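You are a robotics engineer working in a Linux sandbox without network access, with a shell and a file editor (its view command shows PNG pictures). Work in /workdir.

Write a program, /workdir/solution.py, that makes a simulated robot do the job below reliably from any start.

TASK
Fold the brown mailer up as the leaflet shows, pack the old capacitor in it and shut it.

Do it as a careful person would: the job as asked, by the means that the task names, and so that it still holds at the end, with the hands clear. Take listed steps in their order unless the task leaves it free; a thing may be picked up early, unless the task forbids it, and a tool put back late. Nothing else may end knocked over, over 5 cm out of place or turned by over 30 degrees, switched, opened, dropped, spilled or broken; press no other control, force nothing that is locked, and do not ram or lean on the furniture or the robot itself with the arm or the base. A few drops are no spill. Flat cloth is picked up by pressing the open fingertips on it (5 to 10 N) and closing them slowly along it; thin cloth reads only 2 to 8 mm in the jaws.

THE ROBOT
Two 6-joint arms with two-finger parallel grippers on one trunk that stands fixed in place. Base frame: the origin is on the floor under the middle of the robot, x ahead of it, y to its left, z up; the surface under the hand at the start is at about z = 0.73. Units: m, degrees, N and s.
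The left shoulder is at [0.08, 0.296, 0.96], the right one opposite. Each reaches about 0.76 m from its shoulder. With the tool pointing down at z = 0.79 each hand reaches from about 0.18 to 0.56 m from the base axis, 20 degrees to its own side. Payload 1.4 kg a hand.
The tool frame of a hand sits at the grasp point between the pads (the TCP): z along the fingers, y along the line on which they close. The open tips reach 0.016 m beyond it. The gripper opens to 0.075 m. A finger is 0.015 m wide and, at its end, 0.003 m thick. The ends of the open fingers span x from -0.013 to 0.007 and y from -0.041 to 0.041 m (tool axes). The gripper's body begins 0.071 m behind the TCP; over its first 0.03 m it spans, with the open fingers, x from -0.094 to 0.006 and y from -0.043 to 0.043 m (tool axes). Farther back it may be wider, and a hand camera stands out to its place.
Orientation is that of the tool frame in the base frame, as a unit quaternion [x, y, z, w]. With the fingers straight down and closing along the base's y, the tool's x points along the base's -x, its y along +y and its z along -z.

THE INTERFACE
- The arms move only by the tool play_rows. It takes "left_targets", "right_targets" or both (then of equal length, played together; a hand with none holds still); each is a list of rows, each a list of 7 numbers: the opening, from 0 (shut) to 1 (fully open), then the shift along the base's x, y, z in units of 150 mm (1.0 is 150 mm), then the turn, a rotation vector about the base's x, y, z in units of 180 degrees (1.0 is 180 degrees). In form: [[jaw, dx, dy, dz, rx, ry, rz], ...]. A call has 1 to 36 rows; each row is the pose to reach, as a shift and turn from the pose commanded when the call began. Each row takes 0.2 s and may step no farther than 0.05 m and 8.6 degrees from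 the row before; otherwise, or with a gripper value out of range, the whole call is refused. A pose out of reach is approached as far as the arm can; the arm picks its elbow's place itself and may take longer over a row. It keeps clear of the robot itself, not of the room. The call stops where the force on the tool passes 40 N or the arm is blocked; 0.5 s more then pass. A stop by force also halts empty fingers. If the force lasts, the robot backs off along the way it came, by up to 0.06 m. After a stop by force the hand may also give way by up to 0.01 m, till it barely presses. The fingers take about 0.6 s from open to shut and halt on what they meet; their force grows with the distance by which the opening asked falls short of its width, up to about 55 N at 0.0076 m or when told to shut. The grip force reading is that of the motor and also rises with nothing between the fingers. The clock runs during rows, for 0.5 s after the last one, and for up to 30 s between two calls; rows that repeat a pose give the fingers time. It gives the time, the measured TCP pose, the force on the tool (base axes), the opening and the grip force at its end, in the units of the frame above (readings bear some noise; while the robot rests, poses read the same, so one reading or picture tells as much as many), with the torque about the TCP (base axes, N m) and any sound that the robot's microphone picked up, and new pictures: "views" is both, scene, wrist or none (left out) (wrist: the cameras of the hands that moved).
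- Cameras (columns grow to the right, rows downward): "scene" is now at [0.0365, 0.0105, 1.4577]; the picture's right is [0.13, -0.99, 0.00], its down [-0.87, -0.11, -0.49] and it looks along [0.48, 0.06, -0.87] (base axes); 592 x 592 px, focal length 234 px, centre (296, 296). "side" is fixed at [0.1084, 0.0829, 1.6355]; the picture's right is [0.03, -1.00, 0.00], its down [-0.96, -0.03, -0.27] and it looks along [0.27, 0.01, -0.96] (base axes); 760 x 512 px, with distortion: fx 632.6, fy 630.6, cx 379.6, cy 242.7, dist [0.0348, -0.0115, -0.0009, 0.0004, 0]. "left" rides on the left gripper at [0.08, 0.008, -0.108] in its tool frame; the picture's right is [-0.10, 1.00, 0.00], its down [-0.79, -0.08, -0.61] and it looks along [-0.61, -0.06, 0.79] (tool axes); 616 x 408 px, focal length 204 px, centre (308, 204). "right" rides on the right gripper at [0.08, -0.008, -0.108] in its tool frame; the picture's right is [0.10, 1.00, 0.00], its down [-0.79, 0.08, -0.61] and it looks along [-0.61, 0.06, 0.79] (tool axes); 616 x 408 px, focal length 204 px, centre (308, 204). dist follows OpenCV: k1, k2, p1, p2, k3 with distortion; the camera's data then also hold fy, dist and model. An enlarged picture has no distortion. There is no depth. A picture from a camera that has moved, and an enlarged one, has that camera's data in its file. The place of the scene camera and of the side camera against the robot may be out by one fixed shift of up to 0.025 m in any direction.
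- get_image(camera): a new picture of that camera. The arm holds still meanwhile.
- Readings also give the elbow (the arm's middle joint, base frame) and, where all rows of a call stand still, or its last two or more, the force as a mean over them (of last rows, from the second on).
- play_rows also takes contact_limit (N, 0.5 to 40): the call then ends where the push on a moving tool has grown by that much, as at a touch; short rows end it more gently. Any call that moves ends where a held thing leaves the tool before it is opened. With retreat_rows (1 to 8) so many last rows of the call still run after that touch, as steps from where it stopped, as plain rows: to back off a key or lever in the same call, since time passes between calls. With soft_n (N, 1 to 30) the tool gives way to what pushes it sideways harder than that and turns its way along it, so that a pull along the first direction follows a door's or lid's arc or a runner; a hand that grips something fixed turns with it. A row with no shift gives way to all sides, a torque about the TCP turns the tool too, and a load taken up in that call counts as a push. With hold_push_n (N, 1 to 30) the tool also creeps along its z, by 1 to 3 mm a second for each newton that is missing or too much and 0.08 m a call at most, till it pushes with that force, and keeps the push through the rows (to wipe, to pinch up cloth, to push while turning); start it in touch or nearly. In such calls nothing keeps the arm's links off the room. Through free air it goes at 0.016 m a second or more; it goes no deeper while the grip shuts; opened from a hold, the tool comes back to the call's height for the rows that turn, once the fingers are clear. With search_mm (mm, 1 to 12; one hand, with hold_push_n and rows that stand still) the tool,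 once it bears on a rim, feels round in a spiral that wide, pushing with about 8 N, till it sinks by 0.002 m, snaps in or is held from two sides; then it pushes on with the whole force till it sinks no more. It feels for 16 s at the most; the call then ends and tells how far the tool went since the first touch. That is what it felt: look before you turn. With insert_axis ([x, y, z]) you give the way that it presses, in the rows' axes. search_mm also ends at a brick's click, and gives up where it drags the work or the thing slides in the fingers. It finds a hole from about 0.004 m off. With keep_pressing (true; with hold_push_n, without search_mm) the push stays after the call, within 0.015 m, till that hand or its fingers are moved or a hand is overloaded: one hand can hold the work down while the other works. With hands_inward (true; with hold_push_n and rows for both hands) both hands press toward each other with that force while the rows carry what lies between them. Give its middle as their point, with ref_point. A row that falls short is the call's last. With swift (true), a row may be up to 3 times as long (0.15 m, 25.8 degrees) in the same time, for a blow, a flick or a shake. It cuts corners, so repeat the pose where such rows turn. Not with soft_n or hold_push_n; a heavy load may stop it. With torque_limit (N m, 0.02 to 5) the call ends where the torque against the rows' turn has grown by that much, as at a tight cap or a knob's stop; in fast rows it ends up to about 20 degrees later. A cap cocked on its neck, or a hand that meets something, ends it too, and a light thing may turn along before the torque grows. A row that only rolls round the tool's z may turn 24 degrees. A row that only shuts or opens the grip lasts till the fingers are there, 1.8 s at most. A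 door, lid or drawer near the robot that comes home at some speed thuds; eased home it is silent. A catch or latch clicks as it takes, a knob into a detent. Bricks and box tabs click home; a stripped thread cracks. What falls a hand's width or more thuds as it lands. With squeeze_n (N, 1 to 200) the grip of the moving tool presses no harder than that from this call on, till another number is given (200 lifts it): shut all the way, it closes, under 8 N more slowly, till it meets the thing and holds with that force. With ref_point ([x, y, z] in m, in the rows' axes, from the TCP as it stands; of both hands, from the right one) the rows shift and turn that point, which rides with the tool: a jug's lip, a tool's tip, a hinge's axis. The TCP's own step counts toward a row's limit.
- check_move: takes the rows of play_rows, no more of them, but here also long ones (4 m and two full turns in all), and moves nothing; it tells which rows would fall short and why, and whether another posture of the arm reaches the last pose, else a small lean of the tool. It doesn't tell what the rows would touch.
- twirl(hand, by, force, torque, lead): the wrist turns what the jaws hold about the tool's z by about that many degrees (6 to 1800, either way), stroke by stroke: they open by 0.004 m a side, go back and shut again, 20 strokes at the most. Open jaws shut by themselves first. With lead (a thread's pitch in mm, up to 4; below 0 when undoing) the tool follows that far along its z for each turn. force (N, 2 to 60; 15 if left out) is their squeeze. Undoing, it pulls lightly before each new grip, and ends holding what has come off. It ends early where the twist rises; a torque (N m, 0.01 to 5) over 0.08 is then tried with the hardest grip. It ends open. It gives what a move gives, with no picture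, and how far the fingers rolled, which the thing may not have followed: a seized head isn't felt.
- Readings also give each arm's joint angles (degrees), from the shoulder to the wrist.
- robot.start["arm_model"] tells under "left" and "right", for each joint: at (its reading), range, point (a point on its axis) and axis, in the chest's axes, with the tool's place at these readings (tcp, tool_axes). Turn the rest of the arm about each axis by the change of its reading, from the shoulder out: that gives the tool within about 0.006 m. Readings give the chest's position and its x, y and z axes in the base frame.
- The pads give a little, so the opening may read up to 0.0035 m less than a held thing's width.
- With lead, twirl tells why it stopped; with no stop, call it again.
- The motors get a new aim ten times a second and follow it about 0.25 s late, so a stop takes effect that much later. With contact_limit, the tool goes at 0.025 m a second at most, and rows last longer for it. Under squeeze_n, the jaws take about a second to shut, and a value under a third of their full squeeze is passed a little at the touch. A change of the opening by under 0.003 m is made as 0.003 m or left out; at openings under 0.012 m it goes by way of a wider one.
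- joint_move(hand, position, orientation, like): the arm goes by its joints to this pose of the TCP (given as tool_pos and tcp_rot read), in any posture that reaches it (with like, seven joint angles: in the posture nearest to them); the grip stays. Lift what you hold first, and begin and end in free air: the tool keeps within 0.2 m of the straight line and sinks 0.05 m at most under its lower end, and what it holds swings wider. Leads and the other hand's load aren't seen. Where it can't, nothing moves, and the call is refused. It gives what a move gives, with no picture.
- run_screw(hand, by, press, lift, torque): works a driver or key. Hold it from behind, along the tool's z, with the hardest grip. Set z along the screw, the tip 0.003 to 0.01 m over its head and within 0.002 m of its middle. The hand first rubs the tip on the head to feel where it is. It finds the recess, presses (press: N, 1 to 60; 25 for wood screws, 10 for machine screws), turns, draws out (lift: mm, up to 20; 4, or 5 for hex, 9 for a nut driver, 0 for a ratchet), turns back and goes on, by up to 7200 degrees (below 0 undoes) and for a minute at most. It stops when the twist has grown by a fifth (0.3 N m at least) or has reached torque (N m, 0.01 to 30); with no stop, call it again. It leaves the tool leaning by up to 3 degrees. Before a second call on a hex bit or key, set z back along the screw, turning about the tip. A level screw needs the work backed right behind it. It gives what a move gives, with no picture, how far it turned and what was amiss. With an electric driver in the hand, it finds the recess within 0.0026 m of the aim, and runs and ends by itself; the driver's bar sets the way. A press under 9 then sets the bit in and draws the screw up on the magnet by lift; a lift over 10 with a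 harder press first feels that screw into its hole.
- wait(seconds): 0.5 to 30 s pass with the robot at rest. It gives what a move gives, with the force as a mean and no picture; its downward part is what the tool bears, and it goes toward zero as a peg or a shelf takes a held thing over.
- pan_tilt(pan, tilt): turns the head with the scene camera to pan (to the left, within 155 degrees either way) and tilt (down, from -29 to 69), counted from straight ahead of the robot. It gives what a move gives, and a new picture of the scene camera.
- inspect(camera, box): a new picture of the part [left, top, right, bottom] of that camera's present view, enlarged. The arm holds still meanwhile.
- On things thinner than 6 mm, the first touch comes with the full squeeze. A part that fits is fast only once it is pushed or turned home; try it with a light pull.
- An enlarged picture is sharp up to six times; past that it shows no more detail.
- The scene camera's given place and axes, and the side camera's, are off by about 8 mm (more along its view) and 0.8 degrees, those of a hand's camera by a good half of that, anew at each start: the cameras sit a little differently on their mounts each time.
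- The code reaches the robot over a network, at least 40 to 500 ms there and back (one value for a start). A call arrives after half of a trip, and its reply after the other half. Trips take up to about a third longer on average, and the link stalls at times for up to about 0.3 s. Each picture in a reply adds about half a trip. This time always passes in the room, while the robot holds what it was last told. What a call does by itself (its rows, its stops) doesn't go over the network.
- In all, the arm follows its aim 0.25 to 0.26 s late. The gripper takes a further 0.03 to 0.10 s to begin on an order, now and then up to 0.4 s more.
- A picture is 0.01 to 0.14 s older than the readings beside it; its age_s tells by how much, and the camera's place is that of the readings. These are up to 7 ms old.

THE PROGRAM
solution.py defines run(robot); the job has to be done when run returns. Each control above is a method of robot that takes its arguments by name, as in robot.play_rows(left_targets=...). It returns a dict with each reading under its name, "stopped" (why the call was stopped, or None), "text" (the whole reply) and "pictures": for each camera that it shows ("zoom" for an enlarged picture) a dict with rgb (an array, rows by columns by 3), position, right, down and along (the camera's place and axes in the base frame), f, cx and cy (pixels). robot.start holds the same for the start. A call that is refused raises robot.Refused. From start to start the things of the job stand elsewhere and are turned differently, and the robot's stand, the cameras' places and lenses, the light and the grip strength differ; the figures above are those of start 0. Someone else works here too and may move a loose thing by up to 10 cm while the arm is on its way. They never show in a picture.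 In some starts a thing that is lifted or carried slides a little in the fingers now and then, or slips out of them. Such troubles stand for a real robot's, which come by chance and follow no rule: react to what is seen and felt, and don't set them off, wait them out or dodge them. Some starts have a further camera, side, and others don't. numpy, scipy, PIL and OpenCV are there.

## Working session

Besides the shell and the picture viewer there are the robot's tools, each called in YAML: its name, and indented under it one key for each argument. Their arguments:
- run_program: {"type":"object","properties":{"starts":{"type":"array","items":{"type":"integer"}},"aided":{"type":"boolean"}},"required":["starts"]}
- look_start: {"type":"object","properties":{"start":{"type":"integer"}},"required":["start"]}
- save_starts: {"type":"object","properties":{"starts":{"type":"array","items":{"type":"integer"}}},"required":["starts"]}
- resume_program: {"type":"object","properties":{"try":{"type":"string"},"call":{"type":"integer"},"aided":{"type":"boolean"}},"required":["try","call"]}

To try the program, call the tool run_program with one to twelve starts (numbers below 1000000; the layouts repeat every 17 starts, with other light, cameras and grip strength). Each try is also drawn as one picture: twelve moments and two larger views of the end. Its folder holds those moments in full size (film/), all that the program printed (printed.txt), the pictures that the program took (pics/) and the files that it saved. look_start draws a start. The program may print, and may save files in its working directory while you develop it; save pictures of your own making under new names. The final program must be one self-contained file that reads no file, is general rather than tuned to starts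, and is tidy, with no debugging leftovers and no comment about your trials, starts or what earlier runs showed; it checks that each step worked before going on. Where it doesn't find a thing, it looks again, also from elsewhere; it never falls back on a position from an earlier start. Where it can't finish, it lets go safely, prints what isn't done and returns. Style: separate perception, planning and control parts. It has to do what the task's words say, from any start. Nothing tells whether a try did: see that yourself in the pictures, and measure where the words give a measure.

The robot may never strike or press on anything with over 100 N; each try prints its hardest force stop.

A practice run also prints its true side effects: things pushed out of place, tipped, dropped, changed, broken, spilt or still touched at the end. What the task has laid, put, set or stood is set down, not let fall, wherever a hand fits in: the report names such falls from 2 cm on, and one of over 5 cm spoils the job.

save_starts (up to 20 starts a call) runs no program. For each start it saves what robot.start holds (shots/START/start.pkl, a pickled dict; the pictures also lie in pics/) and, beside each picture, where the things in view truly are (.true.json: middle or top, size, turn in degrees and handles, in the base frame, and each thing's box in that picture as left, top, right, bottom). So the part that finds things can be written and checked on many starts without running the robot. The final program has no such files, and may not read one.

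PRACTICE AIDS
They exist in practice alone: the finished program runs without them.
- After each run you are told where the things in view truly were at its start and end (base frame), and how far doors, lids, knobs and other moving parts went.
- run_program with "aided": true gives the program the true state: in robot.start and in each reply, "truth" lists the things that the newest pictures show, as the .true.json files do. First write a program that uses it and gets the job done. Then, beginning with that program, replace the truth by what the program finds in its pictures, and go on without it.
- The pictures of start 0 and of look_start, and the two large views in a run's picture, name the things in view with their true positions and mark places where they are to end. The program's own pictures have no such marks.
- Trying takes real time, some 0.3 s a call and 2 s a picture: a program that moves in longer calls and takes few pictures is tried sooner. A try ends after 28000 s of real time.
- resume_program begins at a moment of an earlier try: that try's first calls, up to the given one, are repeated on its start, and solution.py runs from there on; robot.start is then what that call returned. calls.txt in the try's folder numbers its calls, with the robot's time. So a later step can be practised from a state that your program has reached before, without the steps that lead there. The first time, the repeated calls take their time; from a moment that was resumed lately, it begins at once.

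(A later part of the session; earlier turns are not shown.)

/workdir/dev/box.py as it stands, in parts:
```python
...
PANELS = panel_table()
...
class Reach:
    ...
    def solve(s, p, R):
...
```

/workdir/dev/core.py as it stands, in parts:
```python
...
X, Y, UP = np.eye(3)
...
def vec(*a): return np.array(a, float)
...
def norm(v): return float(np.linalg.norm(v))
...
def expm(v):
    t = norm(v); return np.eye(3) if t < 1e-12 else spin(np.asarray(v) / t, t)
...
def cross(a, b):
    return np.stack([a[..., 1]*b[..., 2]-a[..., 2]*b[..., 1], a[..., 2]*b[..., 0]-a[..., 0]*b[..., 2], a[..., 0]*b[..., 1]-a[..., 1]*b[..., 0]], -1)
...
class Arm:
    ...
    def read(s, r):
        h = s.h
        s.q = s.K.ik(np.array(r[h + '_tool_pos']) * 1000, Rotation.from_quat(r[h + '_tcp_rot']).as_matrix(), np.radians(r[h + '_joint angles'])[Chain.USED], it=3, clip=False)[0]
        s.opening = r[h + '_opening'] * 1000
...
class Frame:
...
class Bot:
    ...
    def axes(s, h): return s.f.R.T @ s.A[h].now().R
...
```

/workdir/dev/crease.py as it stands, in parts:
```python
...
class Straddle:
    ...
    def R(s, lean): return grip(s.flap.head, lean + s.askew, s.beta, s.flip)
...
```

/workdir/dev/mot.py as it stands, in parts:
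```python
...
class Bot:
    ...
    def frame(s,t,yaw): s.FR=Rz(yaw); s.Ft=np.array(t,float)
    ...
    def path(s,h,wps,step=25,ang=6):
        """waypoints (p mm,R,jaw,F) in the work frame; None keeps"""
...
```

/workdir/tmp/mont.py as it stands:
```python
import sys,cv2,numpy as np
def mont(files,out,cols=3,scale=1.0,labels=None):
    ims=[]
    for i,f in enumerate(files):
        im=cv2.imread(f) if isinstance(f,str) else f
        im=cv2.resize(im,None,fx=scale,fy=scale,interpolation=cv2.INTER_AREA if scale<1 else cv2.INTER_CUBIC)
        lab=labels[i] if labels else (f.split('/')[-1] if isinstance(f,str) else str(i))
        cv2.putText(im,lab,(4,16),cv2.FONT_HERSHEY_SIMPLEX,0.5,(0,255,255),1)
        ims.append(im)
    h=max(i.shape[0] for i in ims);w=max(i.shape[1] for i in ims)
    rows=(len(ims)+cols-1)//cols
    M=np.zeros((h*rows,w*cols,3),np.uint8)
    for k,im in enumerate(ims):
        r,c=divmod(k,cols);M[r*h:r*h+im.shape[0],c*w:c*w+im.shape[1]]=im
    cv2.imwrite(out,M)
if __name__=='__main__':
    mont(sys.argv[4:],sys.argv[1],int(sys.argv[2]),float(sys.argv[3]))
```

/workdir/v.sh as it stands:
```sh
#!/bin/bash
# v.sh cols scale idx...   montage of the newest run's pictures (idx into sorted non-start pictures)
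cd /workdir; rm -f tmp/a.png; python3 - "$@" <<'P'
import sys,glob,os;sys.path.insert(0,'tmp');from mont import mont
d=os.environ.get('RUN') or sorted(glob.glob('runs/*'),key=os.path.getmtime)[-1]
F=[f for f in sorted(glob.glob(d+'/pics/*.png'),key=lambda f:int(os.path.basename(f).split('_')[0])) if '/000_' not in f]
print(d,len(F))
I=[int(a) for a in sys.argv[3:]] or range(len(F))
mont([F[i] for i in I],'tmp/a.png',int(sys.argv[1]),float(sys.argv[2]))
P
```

run_program:
  starts: [1,4,9,11,14,16]
  aided: true

```text
start 1: the program crashed; ended at 34 s after 23 calls; force stops 0; side effects: none; picture: runs/075_start1/film.png
truly, at the start (base frame, m): brown mailer middle [0.527, 0.273, 0.731], turned 144.0 degrees; old capacitor middle [0.43, -0.101, 0.746], turned -170.0 degrees; brown mailer inside top [0.525, 0.27, 0.733], turned 144.0 degrees; brown mailer right inner wall middle [0.384, 0.375, 0.731], turned to 0.0 degrees (shut 90.0, open 0.0); brown mailer right wall top middle [0.407, 0.359, 0.731], turned to 0.0 degrees (shut 90.0, open 0.0); brown mailer right back ear middle [0.39, 0.275, 0.731], turned to 0.0 degrees (shut 90.0, open 0.0); brown mailer right outer wall middle [0.431, 0.342, 0.731], turned to -0.0 degrees (shut 90.0, open 0.0); brown mailer right lid wing middle [0.353, 0.202, 0.731], turned to 0.0 degrees (shut 90.0, open 0.0); brown mailer right front ear middle [0.481, 0.402, 0.731], turned to -0.0 degrees (shut 90.0, open 0.0); brown mailer back wall middle [0.481, 0.208, 0.731], turned to -0.0 degrees (shut 90.0, open 0.0); brown mailer lid middle [0.435, 0.145, 0.731], turned to -0.0 degrees (shut 90.0, open 0.0); brown mailer front wall middle [0.573, 0.337, 0.731], turned to 0.0 degrees (shut 90.0, open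 0.0); brown mailer tuck flap middle [0.392, 0.085, 0.731], turned to -0.0 degrees (shut 90.0, open 0.0); brown mailer left back ear middle [0.574, 0.143, 0.731], turned to 0.0 degrees (shut 90.0, open 0.0); brown mailer left lid wing middle [0.516, 0.085, 0.731], turned to 0.0 degrees (shut 90.0, open 0.0); brown mailer left outer wall middle [0.624, 0.203, 0.731], turned to -0.0 degrees (shut 90.0, open 0.0)
truly, at the end (base frame, m): brown mailer middle [0.527, 0.273, 0.731], turned 144.0 degrees; old capacitor middle [0.43, -0.101, 0.746], turned -170.0 degrees; brown mailer inside top [0.525, 0.27, 0.733], turned 144.0 degrees; brown mailer right lid wing middle [0.353, 0.202, 0.731], turned to 0.0 degrees (shut 90.0, open 0.0); brown mailer right back ear middle [0.39, 0.275, 0.731], turned to 0.0 degrees (shut 90.0, open 0.0); brown mailer right inner wall middle [0.384, 0.375, 0.731], turned to 0.0 degrees (shut 90.0, open 0.0); brown mailer right wall top middle [0.407, 0.359, 0.731], turned to 0.0 degrees (shut 90.0, open 0.0); brown mailer right outer wall middle [0.431, 0.342, 0.731], turned to -0.0 degrees (shut 90.0, open 0.0); brown mailer lid middle [0.435, 0.145, 0.731], turned to -0.0 degrees (shut 90.0, open 0.0); brown mailer tuck flap middle [0.392, 0.085, 0.731], turned to -0.0 degrees (shut 90.0, open 0.0); brown mailer back wall middle [0.481, 0.208, 0.731], turned to -0.0 degrees (shut 90.0, open 0.0); brown mailer right front ear middle [0.481, 0.402, 0.731], turned to -0.0 degrees (shut 90.0, open 0.0); brown mailer front wall middle [0.573, 0.337, 0.731], turned to 0.0 degrees (shut 90.0, open 0.0); brown mailer left lid wing middle [0.516, 0.085, 0.731], turned to 0.0 degrees (shut 90.0, open 0.0); brown mailer left back ear middle [0.574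, 0.143, 0.731], turned to 0.0 degrees (shut 90.0, open 0.0); brown mailer left outer wall middle [0.624, 0.203, 0.731], turned to -0.0 degrees (shut 90.0, open 0.0)
truly, parts that move: brown mailer right inner wall turns from 90 (shut) to 0 (open) degrees: 0 at the start, 0 to 0 on the way, 0 at the end; brown mailer right wall top turns from 90 (shut) to 0 (open) degrees: 0 at the start, 0 to 0 on the way, 0 at the end; brown mailer right back ear turns from 90 (shut) to 0 (open) degrees: 0 at the start, 0 to 0 on the way, 0 at the end; brown mailer right outer wall turns from 90 (shut) to 0 (open) degrees: -0 at the start, -0 to -0 on the way, -0 at the end; brown mailer right lid wing turns from 90 (shut) to 0 (open) degrees: 0 at the start, 0 to 0 on the way, 0 at the end; brown mailer right front ear turns from 90 (shut) to 0 (open) degrees: -0 at the start, -0 to -0 on the way, -0 at the end; brown mailer back wall turns from 90 (shut) to 0 (open) degrees: -0 at the start, -0 to -0 on the way, -0 at the end; brown mailer lid turns from 90 (shut) to 0 (open) degrees: -0 at the start, -0 to -0 on the way, -0 at the end
left 1509 99 [1.   0.95 0.99 0.87 0.95 0.98 0.85 0.85 0.94]
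  NOTE ['left hand out of reach, approached as far as the arm can: row 8 (row 8']
Traceback (most recent call last):
  File "solution.py", line 542, in run
    B.send({h: a.commands(route(B, h, key))}); B.note(robot.wait(seconds=.5)); p, R = a.K.fk(a.q)
    ~~~~~~^^^^^^^^^^^^^^^^^^^^^^^^^^^^^^^^^^^
  File "solution.py", line 177, in send
    if any('out of reach' in l or 'would meet' in l for l in extra): raise Failed('short')
                                                                     ^^^^^^^^^^^^^^^^^^^^^
<run_path>.Failed: short

start 4: the program ran to its end; ended at 120 s after 66 calls; force stops 0; side effects: none; picture: runs/075_start4/film.png
truly, at the start (base frame, m): brown mailer middle [0.404, 0.347, 0.731], turned -131.0 degrees; old capacitor middle [0.528, 0.028, 0.746], turned -68.0 degrees; brown mailer inside top [0.407, 0.344, 0.733], turned -131.0 degrees; brown mailer right front ear middle [0.27, 0.313, 0.731], turned to -0.0 degrees (shut 90.0, open 0.0); brown mailer right wall top middle [0.306, 0.236, 0.731], turned to 0.0 degrees (shut 90.0, open 0.0); brown mailer right outer wall middle [0.325, 0.258, 0.731], turned to -0.0 degrees (shut 90.0, open 0.0); brown mailer right inner wall middle [0.287, 0.215, 0.731], turned to 0.0 degrees (shut 90.0, open 0.0); brown mailer front wall middle [0.344, 0.399, 0.731], turned to 0.0 degrees (shut 90.0, open 0.0); brown mailer right back ear middle [0.388, 0.21, 0.731], turned to 0.0 degrees (shut 90.0, open 0.0); brown mailer back wall middle [0.464, 0.294, 0.731], turned to -0.0 degrees (shut 90.0, open 0.0); brown mailer right lid wing middle [0.457, 0.167, 0.731], turned to 0.0 degrees (shut 90.0, open 0.0); brown mailer left front ear middle [0.42, 0.484, 0.731],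 turned to -0.0 degrees (shut 90.0, open 0.0); brown mailer left outer wall middle [0.482, 0.436, 0.731], turned to -0.0 degrees (shut 90.0, open 0.0); brown mailer lid middle [0.522, 0.243, 0.731], turned to -0.0 degrees (shut 90.0, open 0.0); brown mailer left wall top middle [0.501, 0.458, 0.731], turned to 0.0 degrees (shut 90.0, open 0.0); brown mailer left back ear middle [0.537, 0.381, 0.731], turned to 0.0 degrees (shut 90.0, open 0.0)
truly, at the end (base frame, m): brown mailer middle [0.404, 0.347, 0.731], turned -131.0 degrees; old capacitor middle [0.528, 0.028, 0.746], turned -68.0 degrees; brown mailer inside top [0.407, 0.344, 0.733], turned -131.0 degrees; brown mailer front wall middle [0.344, 0.399, 0.731], turned to 0.0 degrees (shut 90.0, open 0.0); brown mailer right front ear middle [0.27, 0.313, 0.731], turned to -0.0 degrees (shut 90.0, open 0.0); brown mailer left front ear middle [0.42, 0.484, 0.731], turned to -0.0 degrees (shut 90.0, open 0.0); brown mailer right outer wall middle [0.325, 0.258, 0.731], turned to -0.0 degrees (shut 90.0, open 0.0); brown mailer right wall top middle [0.306, 0.236, 0.731], turned to 0.0 degrees (shut 90.0, open 0.0); brown mailer left outer wall middle [0.482, 0.436, 0.731], turned to -0.0 degrees (shut 90.0, open 0.0); brown mailer right inner wall middle [0.287, 0.215, 0.731], turned to 0.0 degrees (shut 90.0, open 0.0); brown mailer left wall top middle [0.501, 0.458, 0.731], turned to 0.0 degrees (shut 90.0, open 0.0); brown mailer back wall middle [0.464, 0.294, 0.731], turned to -0.0 degrees (shut 90.0, open 0.0); brown mailer left inner wall middle [0.52, 0.479, 0.731], turned to 0.0 degrees (shut 90.0, open 0.0); brown mailer right back ear middle [0.388, 0.21, 0.731], turned to 0.0 degrees (shut 90.0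, open 0.0); brown mailer left back ear middle [0.537, 0.381, 0.731], turned to 0.0 degrees (shut 90.0, open 0.0); brown mailer lid middle [0.522, 0.243, 0.731], turned to -0.0 degrees (shut 90.0, open 0.0)
truly, parts that move: brown mailer right front ear turns from 90 (shut) to 0 (open) degrees: -0 at the start, -0 to -0 on the way, -0 at the end; brown mailer right wall top turns from 90 (shut) to 0 (open) degrees: 0 at the start, 0 to 0 on the way, 0 at the end; brown mailer right outer wall turns from 90 (shut) to 0 (open) degrees: -0 at the start, -0 to -0 on the way, -0 at the end; brown mailer right inner wall turns from 90 (shut) to 0 (open) degrees: 0 at the start, 0 to 0 on the way, 0 at the end; brown mailer front wall turns from 90 (shut) to 0 (open) degrees: 0 at the start, 0 to 0 on the way, 0 at the end; brown mailer right back ear turns from 90 (shut) to 0 (open) degrees: 0 at the start, 0 to 0 on the way, 0 at the end; brown mailer back wall turns from 90 (shut) to 0 (open) degrees: -0 at the start, -0 to -0 on the way, -0 at the end; brown mailer right lid wing turns from 90 (shut) to 0 (open) degrees: 0 at the start, 0 to 0 on the way, 0 at the end
left 1508 83 [1.   0.85 0.91 0.87 0.89 0.87 0.92 0.91 0.91]
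right 1395 235 [1.   1.   0.87 0.94 0.85 0.97 1.   0.93 0.95]
119.7

start 9: the program ran to its end; ended at 124 s after 65 calls; force stops 0; side effects: none; picture: runs/075_start9/film.png
truly, at the start (base frame, m): brown mailer middle [0.425, 0.099, 0.731], turned -16.0 degrees; old capacitor middle [0.396, -0.156, 0.746], turned 105.0 degrees; brown mailer inside top [0.426, 0.103, 0.733], turned -16.0 degrees; brown mailer left back ear middle [0.337, 0.205, 0.731], turned to 0.0 degrees (shut 90.0, open 0.0); brown mailer left lid wing middle [0.371, 0.279, 0.731], turned to 0.0 degrees (shut 90.0, open 0.0); brown mailer left outer wall middle [0.31, 0.131, 0.731], turned to -0.0 degrees (shut 90.0, open 0.0); brown mailer left wall top middle [0.282, 0.139, 0.731], turned to 0.0 degrees (shut 90.0, open 0.0); brown mailer left inner wall middle [0.255, 0.147, 0.731], turned to 0.0 degrees (shut 90.0, open 0.0); brown mailer back wall middle [0.446, 0.176, 0.731], turned to -0.0 degrees (shut 90.0, open 0.0); brown mailer lid middle [0.467, 0.251, 0.731], turned to -0.0 degrees (shut 90.0, open 0.0); brown mailer left front ear middle [0.294, 0.055, 0.731], turned to -0.0 degrees (shut 90.0, open 0.0); brown mailer tuck flap middle [0.487, 0.322, 0.731], turned to -0.0 degrees (shut 90.0, open 0.0); brown mailer front wall middle [0.403, 0.023, 0.731], turned to 0.0 degrees (shut 90.0, open 0.0); brown mailer right lid wing middle [0.564, 0.225, 0.731], turned to 0.0 degrees (shut 90.0, open 0.0); brown mailer right back ear middle [0.555, 0.144, 0.731], turned to 0.0 degrees (shut 90.0, open 0.0); brown mailer right outer wall middle [0.539, 0.067, 0.731], turned to -0.0 degrees (shut 90.0, open 0.0)
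truly, at the end (base frame, m): brown mailer middle [0.425, 0.099, 0.731], turned -16.0 degrees; old capacitor middle [0.396, -0.156, 0.746], turned 105.0 degrees; brown mailer inside top [0.426, 0.103, 0.733], turned -16.0 degrees; brown mailer left lid wing middle [0.371, 0.279, 0.731], turned to 0.0 degrees (shut 90.0, open 0.0); brown mailer left back ear middle [0.337, 0.205, 0.731], turned to 0.0 degrees (shut 90.0, open 0.0); brown mailer tuck flap middle [0.487, 0.322, 0.731], turned to -0.0 degrees (shut 90.0, open 0.0); brown mailer lid middle [0.467, 0.251, 0.731], turned to -0.0 degrees (shut 90.0, open 0.0); brown mailer left inner wall middle [0.255, 0.147, 0.731], turned to 0.0 degrees (shut 90.0, open 0.0); brown mailer left wall top middle [0.282, 0.139, 0.731], turned to 0.0 degrees (shut 90.0, open 0.0); brown mailer left outer wall middle [0.31, 0.131, 0.731], turned to -0.0 degrees (shut 90.0, open 0.0); brown mailer back wall middle [0.446, 0.176, 0.731], turned to -0.0 degrees (shut 90.0, open 0.0); brown mailer left front ear middle [0.294, 0.055, 0.731], turned to -0.0 degrees (shut 90.0, open 0.0); brown mailer front wall middle [0.403, 0.023, 0.731], turned to 0.0 degrees (shut 90.0, open 0.0)
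truly, parts that move: brown mailer left back ear turns from 90 (shut) to 0 (open) degrees: 0 at the start, 0 to 0 on the way, 0 at the end; brown mailer left lid wing turns from 90 (shut) to 0 (open) degrees: 0 at the start, 0 to 0 on the way, 0 at the end; brown mailer left outer wall turns from 90 (shut) to 0 (open) degrees: -0 at the start, -0 to -0 on the way, -0 at the end; brown mailer left wall top turns from 90 (shut) to 0 (open) degrees: 0 at the start, 0 to 0 on the way, 0 at the end; brown mailer left inner wall turns from 90 (shut) to 0 (open) degrees: 0 at the start, 0 to 0 on the way, 0 at the end; brown mailer back wall turns from 90 (shut) to 0 (open) degrees: -0 at the start, -0 to -0 on the way, -0 at the end; brown mailer lid turns from 90 (shut) to 0 (open) degrees: -0 at the start, -0 to -0 on the way, -0 at the end; brown mailer left front ear turns from 90 (shut) to 0 (open) degrees: -0 at the start, -0 to -0 on the way, -0 at the end
left 1508 89 [0.98 0.9  0.84 0.88 0.87 0.97 0.85 0.87 0.87]
right 1395 208 [1.   0.87 0.97 0.96 0.91 0.87 0.91 1.   0.86]
123.5

start 11: the program ran to its end; ended at 122 s after 66 calls; force stops 0; side effects: none; picture: runs/075_start11/film.png
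truly, at the start (base frame, m): brown mailer middle [0.443, 0.049, 0.731], turned -59.0 degrees; old capacitor middle [0.435, -0.309, 0.746], turned 135.0 degrees; brown mailer inside top [0.447, 0.051, 0.733], turned -59.0 degrees; brown mailer right front ear middle [0.435, -0.089, 0.731], turned to -0.0 degrees (shut 90.0, open 0.0); brown mailer front wall middle [0.375, 0.008, 0.731], turned to 0.0 degrees (shut 90.0, open 0.0); brown mailer left inner wall middle [0.352, 0.2, 0.731], turned to 0.0 degrees (shut 90.0, open 0.0); brown mailer right outer wall middle [0.505, -0.053, 0.731], turned to -0.0 degrees (shut 90.0, open 0.0); brown mailer right wall top middle [0.519, -0.078, 0.731], turned to 0.0 degrees (shut 90.0, open 0.0); brown mailer left wall top middle [0.367, 0.175, 0.731], turned to 0.0 degrees (shut 90.0, open 0.0); brown mailer right inner wall middle [0.534, -0.102, 0.731], turned to 0.0 degrees (shut 90.0, open 0.0); brown mailer left back ear middle [0.452, 0.186, 0.731], turned to 0.0 degrees (shut 90.0, open 0.0); brown mailer left lid wing middle [0.527, 0.217, 0.731], turned to 0.0 degrees (shut 90.0, open 0.0); brown mailer left front ear middle [0.318, 0.106, 0.731], turned to -0.0 degrees (shut 90.0, open 0.0); brown mailer left outer wall middle [0.382, 0.151, 0.731], turned to -0.0 degrees (shut 90.0, open 0.0); brown mailer right back ear middle [0.569, -0.008, 0.731], turned to 0.0 degrees (shut 90.0, open 0.0)
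truly, at the end (base frame, m): brown mailer middle [0.443, 0.049, 0.731], turned -59.0 degrees; old capacitor middle [0.435, -0.309, 0.746], turned 135.0 degrees; brown mailer inside top [0.447, 0.051, 0.733], turned -59.0 degrees; brown mailer left inner wall middle [0.352, 0.2, 0.731], turned to 0.0 degrees (shut 90.0, open 0.0); brown mailer right front ear middle [0.435, -0.089, 0.731], turned to -0.0 degrees (shut 90.0, open 0.0); brown mailer left wall top middle [0.367, 0.175, 0.731], turned to 0.0 degrees (shut 90.0, open 0.0); brown mailer front wall middle [0.375, 0.008, 0.731], turned to 0.0 degrees (shut 90.0, open 0.0); brown mailer left outer wall middle [0.382, 0.151, 0.731], turned to -0.0 degrees (shut 90.0, open 0.0); brown mailer left back ear middle [0.452, 0.186, 0.731], turned to 0.0 degrees (shut 90.0, open 0.0); brown mailer right inner wall middle [0.534, -0.102, 0.731], turned to 0.0 degrees (shut 90.0, open 0.0); brown mailer right wall top middle [0.519, -0.078, 0.731], turned to 0.0 degrees (shut 90.0, open 0.0); brown mailer right outer wall middle [0.505, -0.053, 0.731], turned to -0.0 degrees (shut 90.0, open 0.0); brown mailer left front ear middle [0.318, 0.106, 0.731], turned to -0.0 degrees (shut 90.0, open 0.0)
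truly, parts that move: brown mailer right front ear turns from 90 (shut) to 0 (open) degrees: -0 at the start, -0 to -0 on the way, -0 at the end; brown mailer front wall turns from 90 (shut) to 0 (open) degrees: 0 at the start, 0 to 0 on the way, 0 at the end; brown mailer left inner wall turns from 90 (shut) to 0 (open) degrees: 0 at the start, 0 to 0 on the way, 0 at the end; brown mailer right outer wall turns from 90 (shut) to 0 (open) degrees: -0 at the start, -0 to -0 on the way, -0 at the end; brown mailer right wall top turns from 90 (shut) to 0 (open) degrees: 0 at the start, 0 to 0 on the way, 0 at the end; brown mailer left wall top turns from 90 (shut) to 0 (open) degrees: 0 at the start, 0 to 0 on the way, 0 at the end; brown mailer right inner wall turns from 90 (shut) to 0 (open) degrees: 0 at the start, 0 to 0 on the way, 0 at the end; brown mailer left back ear turns from 90 (shut) to 0 (open) degrees: 0 at the start, 0 to 0 on the way, 0 at the end
left 1508 164 [1.   0.85 0.87 0.92 0.91 0.87 0.91 0.86 0.89]
right 1395 198 [1.   1.   0.89 0.94 1.   0.87 0.92 0.87 0.92]
121.6

start 14: the program ran to its end; ended at 118 s after 65 calls; force stops 0; side effects: none; picture: runs/075_start14/film.png
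truly, at the start (base frame, m): brown mailer middle [0.375, 0.158, 0.731], turned -68.0 degrees; old capacitor middle [0.271, -0.112, 0.746], turned -177.0 degrees; brown mailer inside top [0.379, 0.16, 0.733], turned -68.0 degrees; brown mailer right front ear middle [0.345, 0.024, 0.731], turned to -0.0 degrees (shut 90.0, open 0.0); brown mailer right wall top middle [0.43, 0.021, 0.731], turned to 0.0 degrees (shut 90.0, open 0.0); brown mailer right inner wall middle [0.44, -0.006, 0.731], turned to 0.0 degrees (shut 90.0, open 0.0); brown mailer right outer wall middle [0.419, 0.048, 0.731], turned to -0.0 degrees (shut 90.0, open 0.0); brown mailer front wall middle [0.302, 0.129, 0.731], turned to 0.0 degrees (shut 90.0, open 0.0); brown mailer left outer wall middle [0.331, 0.269, 0.731], turned to -0.0 degrees (shut 90.0, open 0.0); brown mailer left wall top middle [0.32, 0.295, 0.731], turned to 0.0 degrees (shut 90.0, open 0.0); brown mailer left inner wall middle [0.31, 0.322, 0.731], turned to 0.0 degrees (shut 90.0, open 0.0); brown mailer left front ear middle [0.26, 0.234, 0.731], turned to -0.0 degrees (shut 90.0, open 0.0); brown mailer left back ear middle [0.406, 0.292, 0.731], turned to 0.0 degrees (shut 90.0, open 0.0); brown mailer right back ear middle [0.49, 0.082, 0.731], turned to 0.0 degrees (shut 90.0, open 0.0); brown mailer back wall middle [0.449, 0.188, 0.731], turned to -0.0 degrees (shut 90.0, open 0.0); brown mailer left lid wing middle [0.485, 0.31, 0.731], turned to 0.0 degrees (shut 90.0, open 0.0)
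truly, at the end (base frame, m): brown mailer middle [0.375, 0.158, 0.731], turned -68.0 degrees; old capacitor middle [0.271, -0.112, 0.746], turned -177.0 degrees; brown mailer inside top [0.379, 0.16, 0.733], turned -68.0 degrees; brown mailer left inner wall middle [0.31, 0.322, 0.731], turned to 0.0 degrees (shut 90.0, open 0.0); brown mailer left wall top middle [0.32, 0.295, 0.731], turned to 0.0 degrees (shut 90.0, open 0.0); brown mailer left outer wall middle [0.331, 0.269, 0.731], turned to -0.0 degrees (shut 90.0, open 0.0); brown mailer left front ear middle [0.26, 0.234, 0.731], turned to -0.0 degrees (shut 90.0, open 0.0); brown mailer left back ear middle [0.406, 0.292, 0.731], turned to 0.0 degrees (shut 90.0, open 0.0); brown mailer left lid wing middle [0.485, 0.31, 0.731], turned to 0.0 degrees (shut 90.0, open 0.0); brown mailer front wall middle [0.302, 0.129, 0.731], turned to 0.0 degrees (shut 90.0, open 0.0); brown mailer back wall middle [0.449, 0.188, 0.731], turned to -0.0 degrees (shut 90.0, open 0.0); brown mailer right front ear middle [0.345, 0.024, 0.731], turned to -0.0 degrees (shut 90.0, open 0.0); brown mailer right inner wall middle [0.44, -0.006, 0.731], turned to 0.0 degrees (shut 90.0, open 0.0); brown mailer lid middle [0.521, 0.216, 0.731], turned to -0.0 degrees (shut 90.0, open 0.0)
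truly, parts that move: brown mailer right front ear turns from 90 (shut) to 0 (open) degrees: -0 at the start, -0 to -0 on the way, -0 at the end; brown mailer right wall top turns from 90 (shut) to 0 (open) degrees: 0 at the start, 0 to 0 on the way, 0 at the end; brown mailer right inner wall turns from 90 (shut) to 0 (open) degrees: 0 at the start, 0 to 0 on the way, 0 at the end; brown mailer right outer wall turns from 90 (shut) to 0 (open) degrees: -0 at the start, -0 to -0 on the way, -0 at the end; brown mailer front wall turns from 90 (shut) to 0 (open) degrees: 0 at the start, 0 to 0 on the way, 0 at the end; brown mailer left outer wall turns from 90 (shut) to 0 (open) degrees: -0 at the start, -0 to -0 on the way, -0 at the end; brown mailer left wall top turns from 90 (shut) to 0 (open) degrees: 0 at the start, 0 to 0 on the way, 0 at the end; brown mailer left inner wall turns from 90 (shut) to 0 (open) degrees: 0 at the start, 0 to 0 on the way, 0 at the end
left 1508 87 [0.99 0.87 0.84 0.92 0.87 0.87 0.83 0.87 0.89]
right 1395 212 [1.   0.95 0.96 0.93 0.96 0.9  0.98 1.   1.  ]
118.1

start 16: the program ran to its end; ended at 114 s after 66 calls; force stops 0; side effects: none; picture: runs/075_start16/film.png
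truly, at the start (base frame, m): brown mailer middle [0.494, 0.059, 0.731], turned 62.0 degrees; old capacitor middle [0.427, -0.217, 0.746], turned 66.0 degrees; brown mailer inside top [0.491, 0.061, 0.733], turned 62.0 degrees; brown mailer lid middle [0.355, 0.134, 0.731], turned to -0.0 degrees (shut 90.0, open 0.0); brown mailer tuck flap middle [0.29, 0.169, 0.731], turned to -0.0 degrees (shut 90.0, open 0.0); brown mailer right lid wing middle [0.401, 0.223, 0.731], turned to 0.0 degrees (shut 90.0, open 0.0); brown mailer left inner wall middle [0.411, -0.096, 0.731], turned to 0.0 degrees (shut 90.0, open 0.0); brown mailer back wall middle [0.424, 0.097, 0.731], turned to -0.0 degrees (shut 90.0, open 0.0); brown mailer left wall top middle [0.425, -0.071, 0.731], turned to 0.0 degrees (shut 90.0, open 0.0); brown mailer right back ear middle [0.479, 0.196, 0.731], turned to 0.0 degrees (shut 90.0, open 0.0); brown mailer left lid wing middle [0.307, 0.046, 0.731], turned to 0.0 degrees (shut 90.0, open 0.0); brown mailer left outer wall middle [0.438, -0.046, 0.731], turned to -0.0 degrees (shut 90.0, open 0.0); brown mailer left back ear middle [0.372, -0.004, 0.731], turned to 0.0 degrees (shut 90.0, open 0.0); brown mailer left front ear middle [0.51, -0.077, 0.731], turned to -0.0 degrees (shut 90.0, open 0.0); brown mailer right outer wall middle [0.55, 0.164, 0.731], turned to -0.0 degrees (shut 90.0, open 0.0); brown mailer right wall top middle [0.564, 0.19, 0.731], turned to 0.0 degrees (shut 90.0, open 0.0)
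truly, at the end (base frame, m): brown mailer middle [0.494, 0.059, 0.731], turned 62.0 degrees; old capacitor middle [0.427, -0.217, 0.746], turned 66.0 degrees; brown mailer inside top [0.491, 0.061, 0.733], turned 62.0 degrees; brown mailer left inner wall middle [0.411, -0.096, 0.731], turned to 0.0 degrees (shut 90.0, open 0.0); brown mailer right lid wing middle [0.401, 0.223, 0.731], turned to 0.0 degrees (shut 90.0, open 0.0); brown mailer tuck flap middle [0.29, 0.169, 0.731], turned to -0.0 degrees (shut 90.0, open 0.0); brown mailer left wall top middle [0.425, -0.071, 0.731], turned to 0.0 degrees (shut 90.0, open 0.0); brown mailer left outer wall middle [0.438, -0.046, 0.731], turned to -0.0 degrees (shut 90.0, open 0.0); brown mailer left back ear middle [0.372, -0.004, 0.731], turned to 0.0 degrees (shut 90.0, open 0.0); brown mailer lid middle [0.355, 0.134, 0.731], turned to -0.0 degrees (shut 90.0, open 0.0); brown mailer left front ear middle [0.51, -0.077, 0.731], turned to -0.0 degrees (shut 90.0, open 0.0); brown mailer right back ear middle [0.479, 0.196, 0.731], turned to 0.0 degrees (shut 90.0, open 0.0); brown mailer left lid wing middle [0.307, 0.046, 0.731], turned to 0.0 degrees (shut 90.0, open 0.0)
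truly, parts that move: brown mailer lid turns from 90 (shut) to 0 (open) degrees: -0 at the start, -0 to -0 on the way, -0 at the end; brown mailer tuck flap turns from 90 (shut) to 0 (open) degrees: -0 at the start, -0 to -0 on the way, -0 at the end; brown mailer right lid wing turns from 90 (shut) to 0 (open) degrees: 0 at the start, 0 to 0 on the way, 0 at the end; brown mailer left inner wall turns from 90 (shut) to 0 (open) degrees: 0 at the start, 0 to 0 on the way, 0 at the end; brown mailer back wall turns from 90 (shut) to 0 (open) degrees: -0 at the start, -0 to -0 on the way, -0 at the end; brown mailer left wall top turns from 90 (shut) to 0 (open) degrees: 0 at the start, 0 to 0 on the way, 0 at the end; brown mailer right back ear turns from 90 (shut) to 0 (open) degrees: 0 at the start, 0 to 0 on the way, 0 at the end; brown mailer left lid wing turns from 90 (shut) to 0 (open) degrees: 0 at the start, 0 to 0 on the way, 0 at the end
left 1508 107 [1.   0.92 0.86 0.93 0.91 0.85 0.94 0.88 0.92]
right 1395 172 [1.   0.91 0.89 0.95 1.   0.88 1.   0.86 0.99]
114.5
```

```bash
cd /workdir && tail -3 runs/075_start1/calls.txt | cut -c1-600; ls runs/075_start4/pics | grep png | tr '\n' ' '; RUN=runs/075_start4 ./v.sh 4 0.7 0 1 2 3 4 5 6 7 8 14 15 16
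```

```text
21 30.9 s wait
22 31.1 s inspect
23 33.7 s play_rows
000_left.png 000_right.png 000_scene.png 000_side.png 003_scene.png 004_zoom.png 005_zoom.png 006_zoom.png 007_left.png 011_zoom.png 015_zoom.png 018_zoom.png 022_zoom.png 026_zoom.png 030_zoom.png 035_zoom.png 039_zoom.png 043_zoom.png 046_zoom.png 047_right.png 051_zoom.png 054_zoom.png 058_zoom.png 062_zoom.png 066_zoom.png 070_zoom.png 074_zoom.png 077_zoom.png 082_zoom.png runs/075_start4 25
```

View /workdir/tmp/a.png

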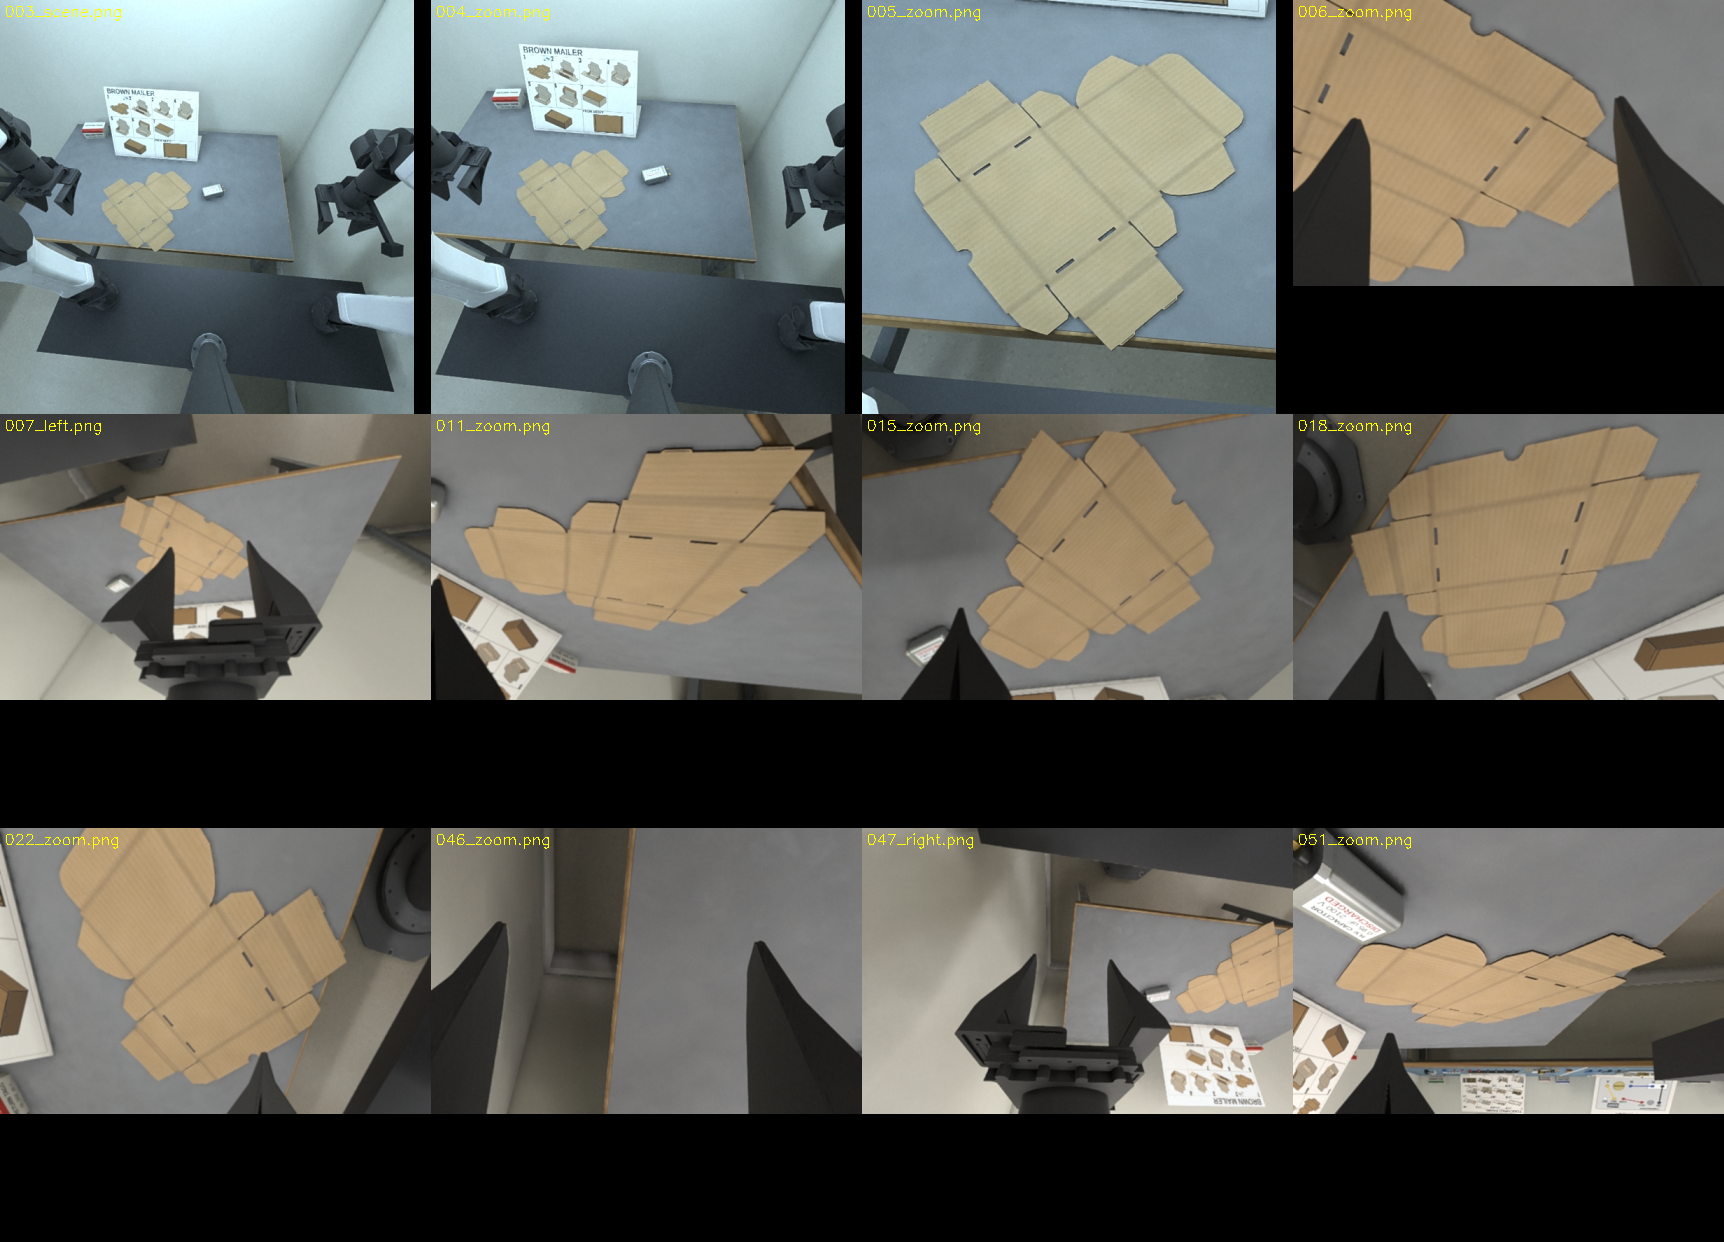

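```bash
cd /workdir && cat > dev/see.py <<'E'
def camera_of(pic): return np.array(pic['position']) * 1000, np.array([pic['right'], pic['down'], pic['along']]).T
def lookup(image, uv, outside=np.nan):
    flat = uv.reshape(-1, uv.shape[-2], 2).astype('f4')
    return cv2.remap(image, flat, None, cv2.INTER_LINEAR, borderMode=cv2.BORDER_CONSTANT, borderValue=(outside,) * 4).reshape(uv.shape[:-1] + image.shape[2:])
class View:
    """a picture and the place of its camera; `brown` is bright on card and about zero on all that is grey, white or black"""
    def __init__(s, pic, pos, axes):
        s.pos = pos; s.axes = axes; s.f = pic['f']; s.centre = vec(pic['cx'], pic['cy']) - .5
        s.rgb = cv2.GaussianBlur(pic['rgb'].astype('f4'), (0, 0), .7); small = cv2.resize(s.rgb, None, fx=.125, fy=.125, interpolation=cv2.INTER_AREA).reshape(-1, 3)
        small = small[small[:, 1] > .6 * np.median(small[:, 1])]; s.cast = np.percentile(small[:, 0] / (small[:, 2] + 1), 15)
        s.brown = (s.rgb[..., 0] - s.cast * s.rgb[..., 2]) / np.percentile(small[:, 0], 60)
    def project(s, P):
        d = (P - s.pos) @ s.axes; return d[..., :2] / np.maximum(d[..., 2:], 1) * s.f + s.centre
    def scale(s, P): return s.f / np.maximum((P - s.pos) @ s.axes[:, 2], 1)
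    def move(s, x, about):
        Q = expm(x[3:]); s.pos = about + Q @ (s.pos - about) + x[:3]; s.axes = Q @ s.axes
    def flow(s, P, n):
        """how fast a point's image moves along n as the point moves along each axis"""
        d = (P - s.pos) @ s.axes; z = np.maximum(d[..., 2:], 1)
        return np.concatenate([n, -(n * d[..., :2]).sum(-1, keepdims=True) / z], -1) @ s.axes.T * s.f / z
def rim_samples(outline, step):
    """points along an anticlockwise outline, with their tangents"""
    A = np.array(outline, float); P = []; T = []
    for a, b in zip(A, np.roll(A, -1, 0)):
        L = norm(b - a); n = int(round(L / step))
        if L > 5: P += [a + (b - a) * (1 + (L - 2) * (k + .5) / n) / L for k in range(n)]; T += [(b - a) / L] * n
    return np.c_[P, np.zeros(len(P))], np.c_[T, np.zeros(len(P))]
def blank_map():
    """which panel lies where on the flat blank, in squares of 0.5 mm"""
    labels = np.full((1200, 1200), -1, 'i2')
    for i, panel in enumerate(PANELS.values()): cv2.fillPoly(labels, [np.round((np.array(panel[3]) + 300) * 16 - 4).astype('i4')], i, shift=3)
    return labels
BLANK = blank_map()
def panel_at(P):
    i = np.clip((P[..., :2] + 300) * 2, 0, 1199).astype(int); return BLANK[i[..., 1], i[..., 0]]
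SLOTS = [[(sx * 87.2 + a, sy * 28.3 + b) for a, b in ((-2.3, -11.2), (-2.3, 11.2), (2.3, 11.2), (2.3, -11.2))] for sx in (1, -1) for sy in (1, -1)]
def blank_rim():
    P, T = [np.vstack(v) for v in zip(*[rim_samples(outline, 4) for outline in [v[3] for v in PANELS.values()] + SLOTS])]; N = cross(T, UP)
    free = (panel_at(P + 3 * N) < 0) & (panel_at(P + 6 * N) < 0) | (np.arange(len(P)) >= len(P) - 48)
    return P[free] + 3 * UP, T[free], N[free]
RIM = blank_rim()
def peak(g):
    """place and height of each row's maximum"""
    k = np.clip(g.argmax(1), 1, g.shape[1] - 2); i = np.arange(len(g)); a, m, c = g[i, k - 1], g[i, k], g[i, k + 1]
    return k + np.clip((a - c) / np.minimum(a - 2 * m + c, -1e-6) / 2, -.5, .5), np.where(m >= np.maximum(a, c), m, 0)
def across_edge(view, P, T, N):
    """image points of edge samples and the outward normals there"""
    uv = view.project(P); t = view.project(P + T) - uv; n = t[..., ::-1] * (1, -1) / np.maximum(np.linalg.norm(t, axis=-1, keepdims=True), 1e-6)
    return uv, n * np.sign((n * (view.project(P + N) - uv)).sum(-1, keepdims=True))
def place_camera(view, frame, reaches=(45, 45, 30, 20, 12, 8, 5, 3, 3)):
    """move a view's camera till the rim of the flat blank matches; gives the share of the rim that does"""
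    P, T, N = frame.out(RIM[0]), RIM[1] @ frame.R.T, RIM[2] @ frame.R.T; middle = P.mean(0); moved = np.zeros(6)
    for reach in reaches:
        uv, n = across_edge(view, P, T, N); way = np.arange(-reach - 1.5, reach + 1.6, .5); b = lookup(view.brown, uv[:, None] + way[:, None] * n[:, None])
        k, height = peak(np.nan_to_num(b[:, :-6] - b[:, 6:]) * np.exp(-(way[3:-3] / reach) ** 2 / 2)); off = k / 2 - reach
        seen = (height > .08) & (lookup(view.rgb[..., 0], (uv + (off[:, None] + 7) * n)[None])[0] > 45)
        g = -view.flow(P, n); J = np.c_[g, cross(P - view.pos, g)]; x = np.zeros(6); prior = (reach / 5 / vec(15, 15, 15, .08, .08, .08)) ** 2
        for spread in (3, 2, 1.5, 1, 1, 1):
            w = seen / (1 + ((off - J @ x) / (spread * max(.5, reach / 8))) ** 2) ** 2; x = np.linalg.solve(J.T * w @ J + np.diag(prior), J.T * w @ off)
        view.move(x, view.pos)
    miss = off - J @ x; view.debug = uv, n, miss, seen, g
    return (seen & (abs(miss) < 1.2)).mean()
E
cat > tmp/c1.py <<'E'
import sys,pickle,time,glob,os;sys.path.insert(0,'/workdir');sys.path.insert(0,'/workdir/tmp')
exec(''.join(open(f'/workdir/dev/{n}.py').read() for n in ('core','box','plan','see')))
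from mont import mont
def tframe(T):
    c=np.array(T['']['centre'])*1000; return Frame(vec(c[0],c[1],730),T['']['yaw'])
out={};ims=[];R=[]
for d in sorted(glob.glob('/workdir/runs/075_*/cal.pkl')):
    D=pickle.load(open(d,'rb'));f=tframe(D['truth0']);o=[];t0=time.time()
    for v in D['views']+[dict(pic=D['blank'],h='scene')]:
        V=View(v['pic'],*camera_of(v['pic']));sh=place_camera(V,f);uv,n,miss,seen,g=V.debug
        v.update(pos=V.pos,axes=V.axes,share=sh,nom=camera_of(v['pic']));o.append(f"{sh:.2f}/{miss[seen&(abs(miss)<1.2)].std():.2f}")
        if sh>.5: R.append(np.where(seen,miss/np.maximum(.2,-(g*(RIM[2]@f.R.T)).sum(1)),np.nan))
        if sh<.55:
            im=v['pic']['rgb'][...,::-1].copy()
            for u,m,sn in zip(uv,miss,seen): cv2.circle(im,tuple(int(x) for x in np.clip(u,-9,999).round()),1,(0,255,0) if sn and abs(m)<1.2 else (0,0,255),-1)
            ims.append(im)
        if v['h']=='scene': D['scene_fit']=v
    print(d[18:25],' '.join(o),round(time.time()-t0,1));D['frame']=(f.t,f.yaw)
    for v in D['views']: v.pop('pic')
    out[d]=D
pickle.dump(out,open('/workdir/tmp/cal.pkl','wb'))
if ims: mont(ims[:6],'/workdir/tmp/a.png',3,.9)
m=np.nanmedian(np.array(R),0)
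for p,t,x in zip(RIM[0],RIM[1],m):
    if p[0]>0 and not abs(x)<.45: print(p[:2].round(),round(x,1),end='; ')
print(len(m),np.nanmedian(m))
E
python3 tmp/c1.py 2>&1 | grep -v Warn
```

```text
start11 0.96/0.30 0.90/0.32 0.97/0.30 0.95/0.29 0.94/0.30 0.90/0.33 0.85/0.32 0.69/0.29 0.79/0.29 0.97/0.29 0.93/0.25 0.85/0.31 0.95/0.31 0.95/0.37 0.79/0.27 0.99/0.33 0.98/0.29 0.99/0.31 0.96/0.36 0.2
start14 0.96/0.31 0.89/0.33 0.91/0.28 0.93/0.33 0.75/0.32 0.93/0.32 0.76/0.37 0.92/0.31 0.81/0.26 0.94/0.31 0.95/0.30 0.98/0.32 0.97/0.29 0.88/0.35 0.91/0.27 0.91/0.31 0.92/0.31 1.00/0.29 0.99/0.34 0.2
start16 0.92/0.31 0.91/0.29 0.81/0.27 0.95/0.31 0.92/0.34 0.88/0.32 0.93/0.31 0.95/0.30 0.99/0.31 0.96/0.35 0.90/0.36 0.83/0.32 0.89/0.36 0.99/0.32 0.92/0.33 0.98/0.39 0.81/0.27 1.00/0.30 0.99/0.35 0.2
start4/ 0.89/0.34 0.98/0.37 0.97/0.32 0.87/0.30 0.90/0.28 0.72/0.29 0.88/0.30 0.91/0.31 0.76/0.32 0.90/0.32 0.93/0.31 0.97/0.36 0.91/0.33 0.87/0.34 0.88/0.35 0.92/0.30 0.99/0.32 0.93/0.35 0.97/0.41 0.2
start9/ 0.95/0.37 0.91/0.31 0.89/0.36 0.92/0.30 0.80/0.28 0.90/0.31 0.86/0.32 0.76/0.29 0.91/0.32 0.98/0.26 0.84/0.31 0.97/0.31 0.91/0.33 0.98/0.25 0.83/0.29 0.94/0.25 0.98/0.25 0.86/0.29 0.99/0.38 0.2
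[ 82. 108.] 0.7; [ 82. 203.] 0.8; [ 80. 210.] 0.6; [140. -65.] 0.5; [144. -53.] 1.0; [144.  53.] 0.9; [204.  23.] -0.5; [204.  34.] -0.5; [ 99. 116.] 0.5; [105. 122.] 0.5; [107. 124.] 0.6; [109. 127.] 0.6; [111. 130.] 0.5; [122. 189.] 0.6; [118. 190.] 0.7; [114. 192.] 0.7; [111. 193.] 0.8; [107. 194.] 0.8; [103. 196.] 0.8; [ 99. 197.] 0.8; [ 96. 198.] 0.8; [ 92. 199.] 0.8; [ 88. 201.] 0.8; [ 85. 202.] 0.9; 422 -0.02613977310677363
```

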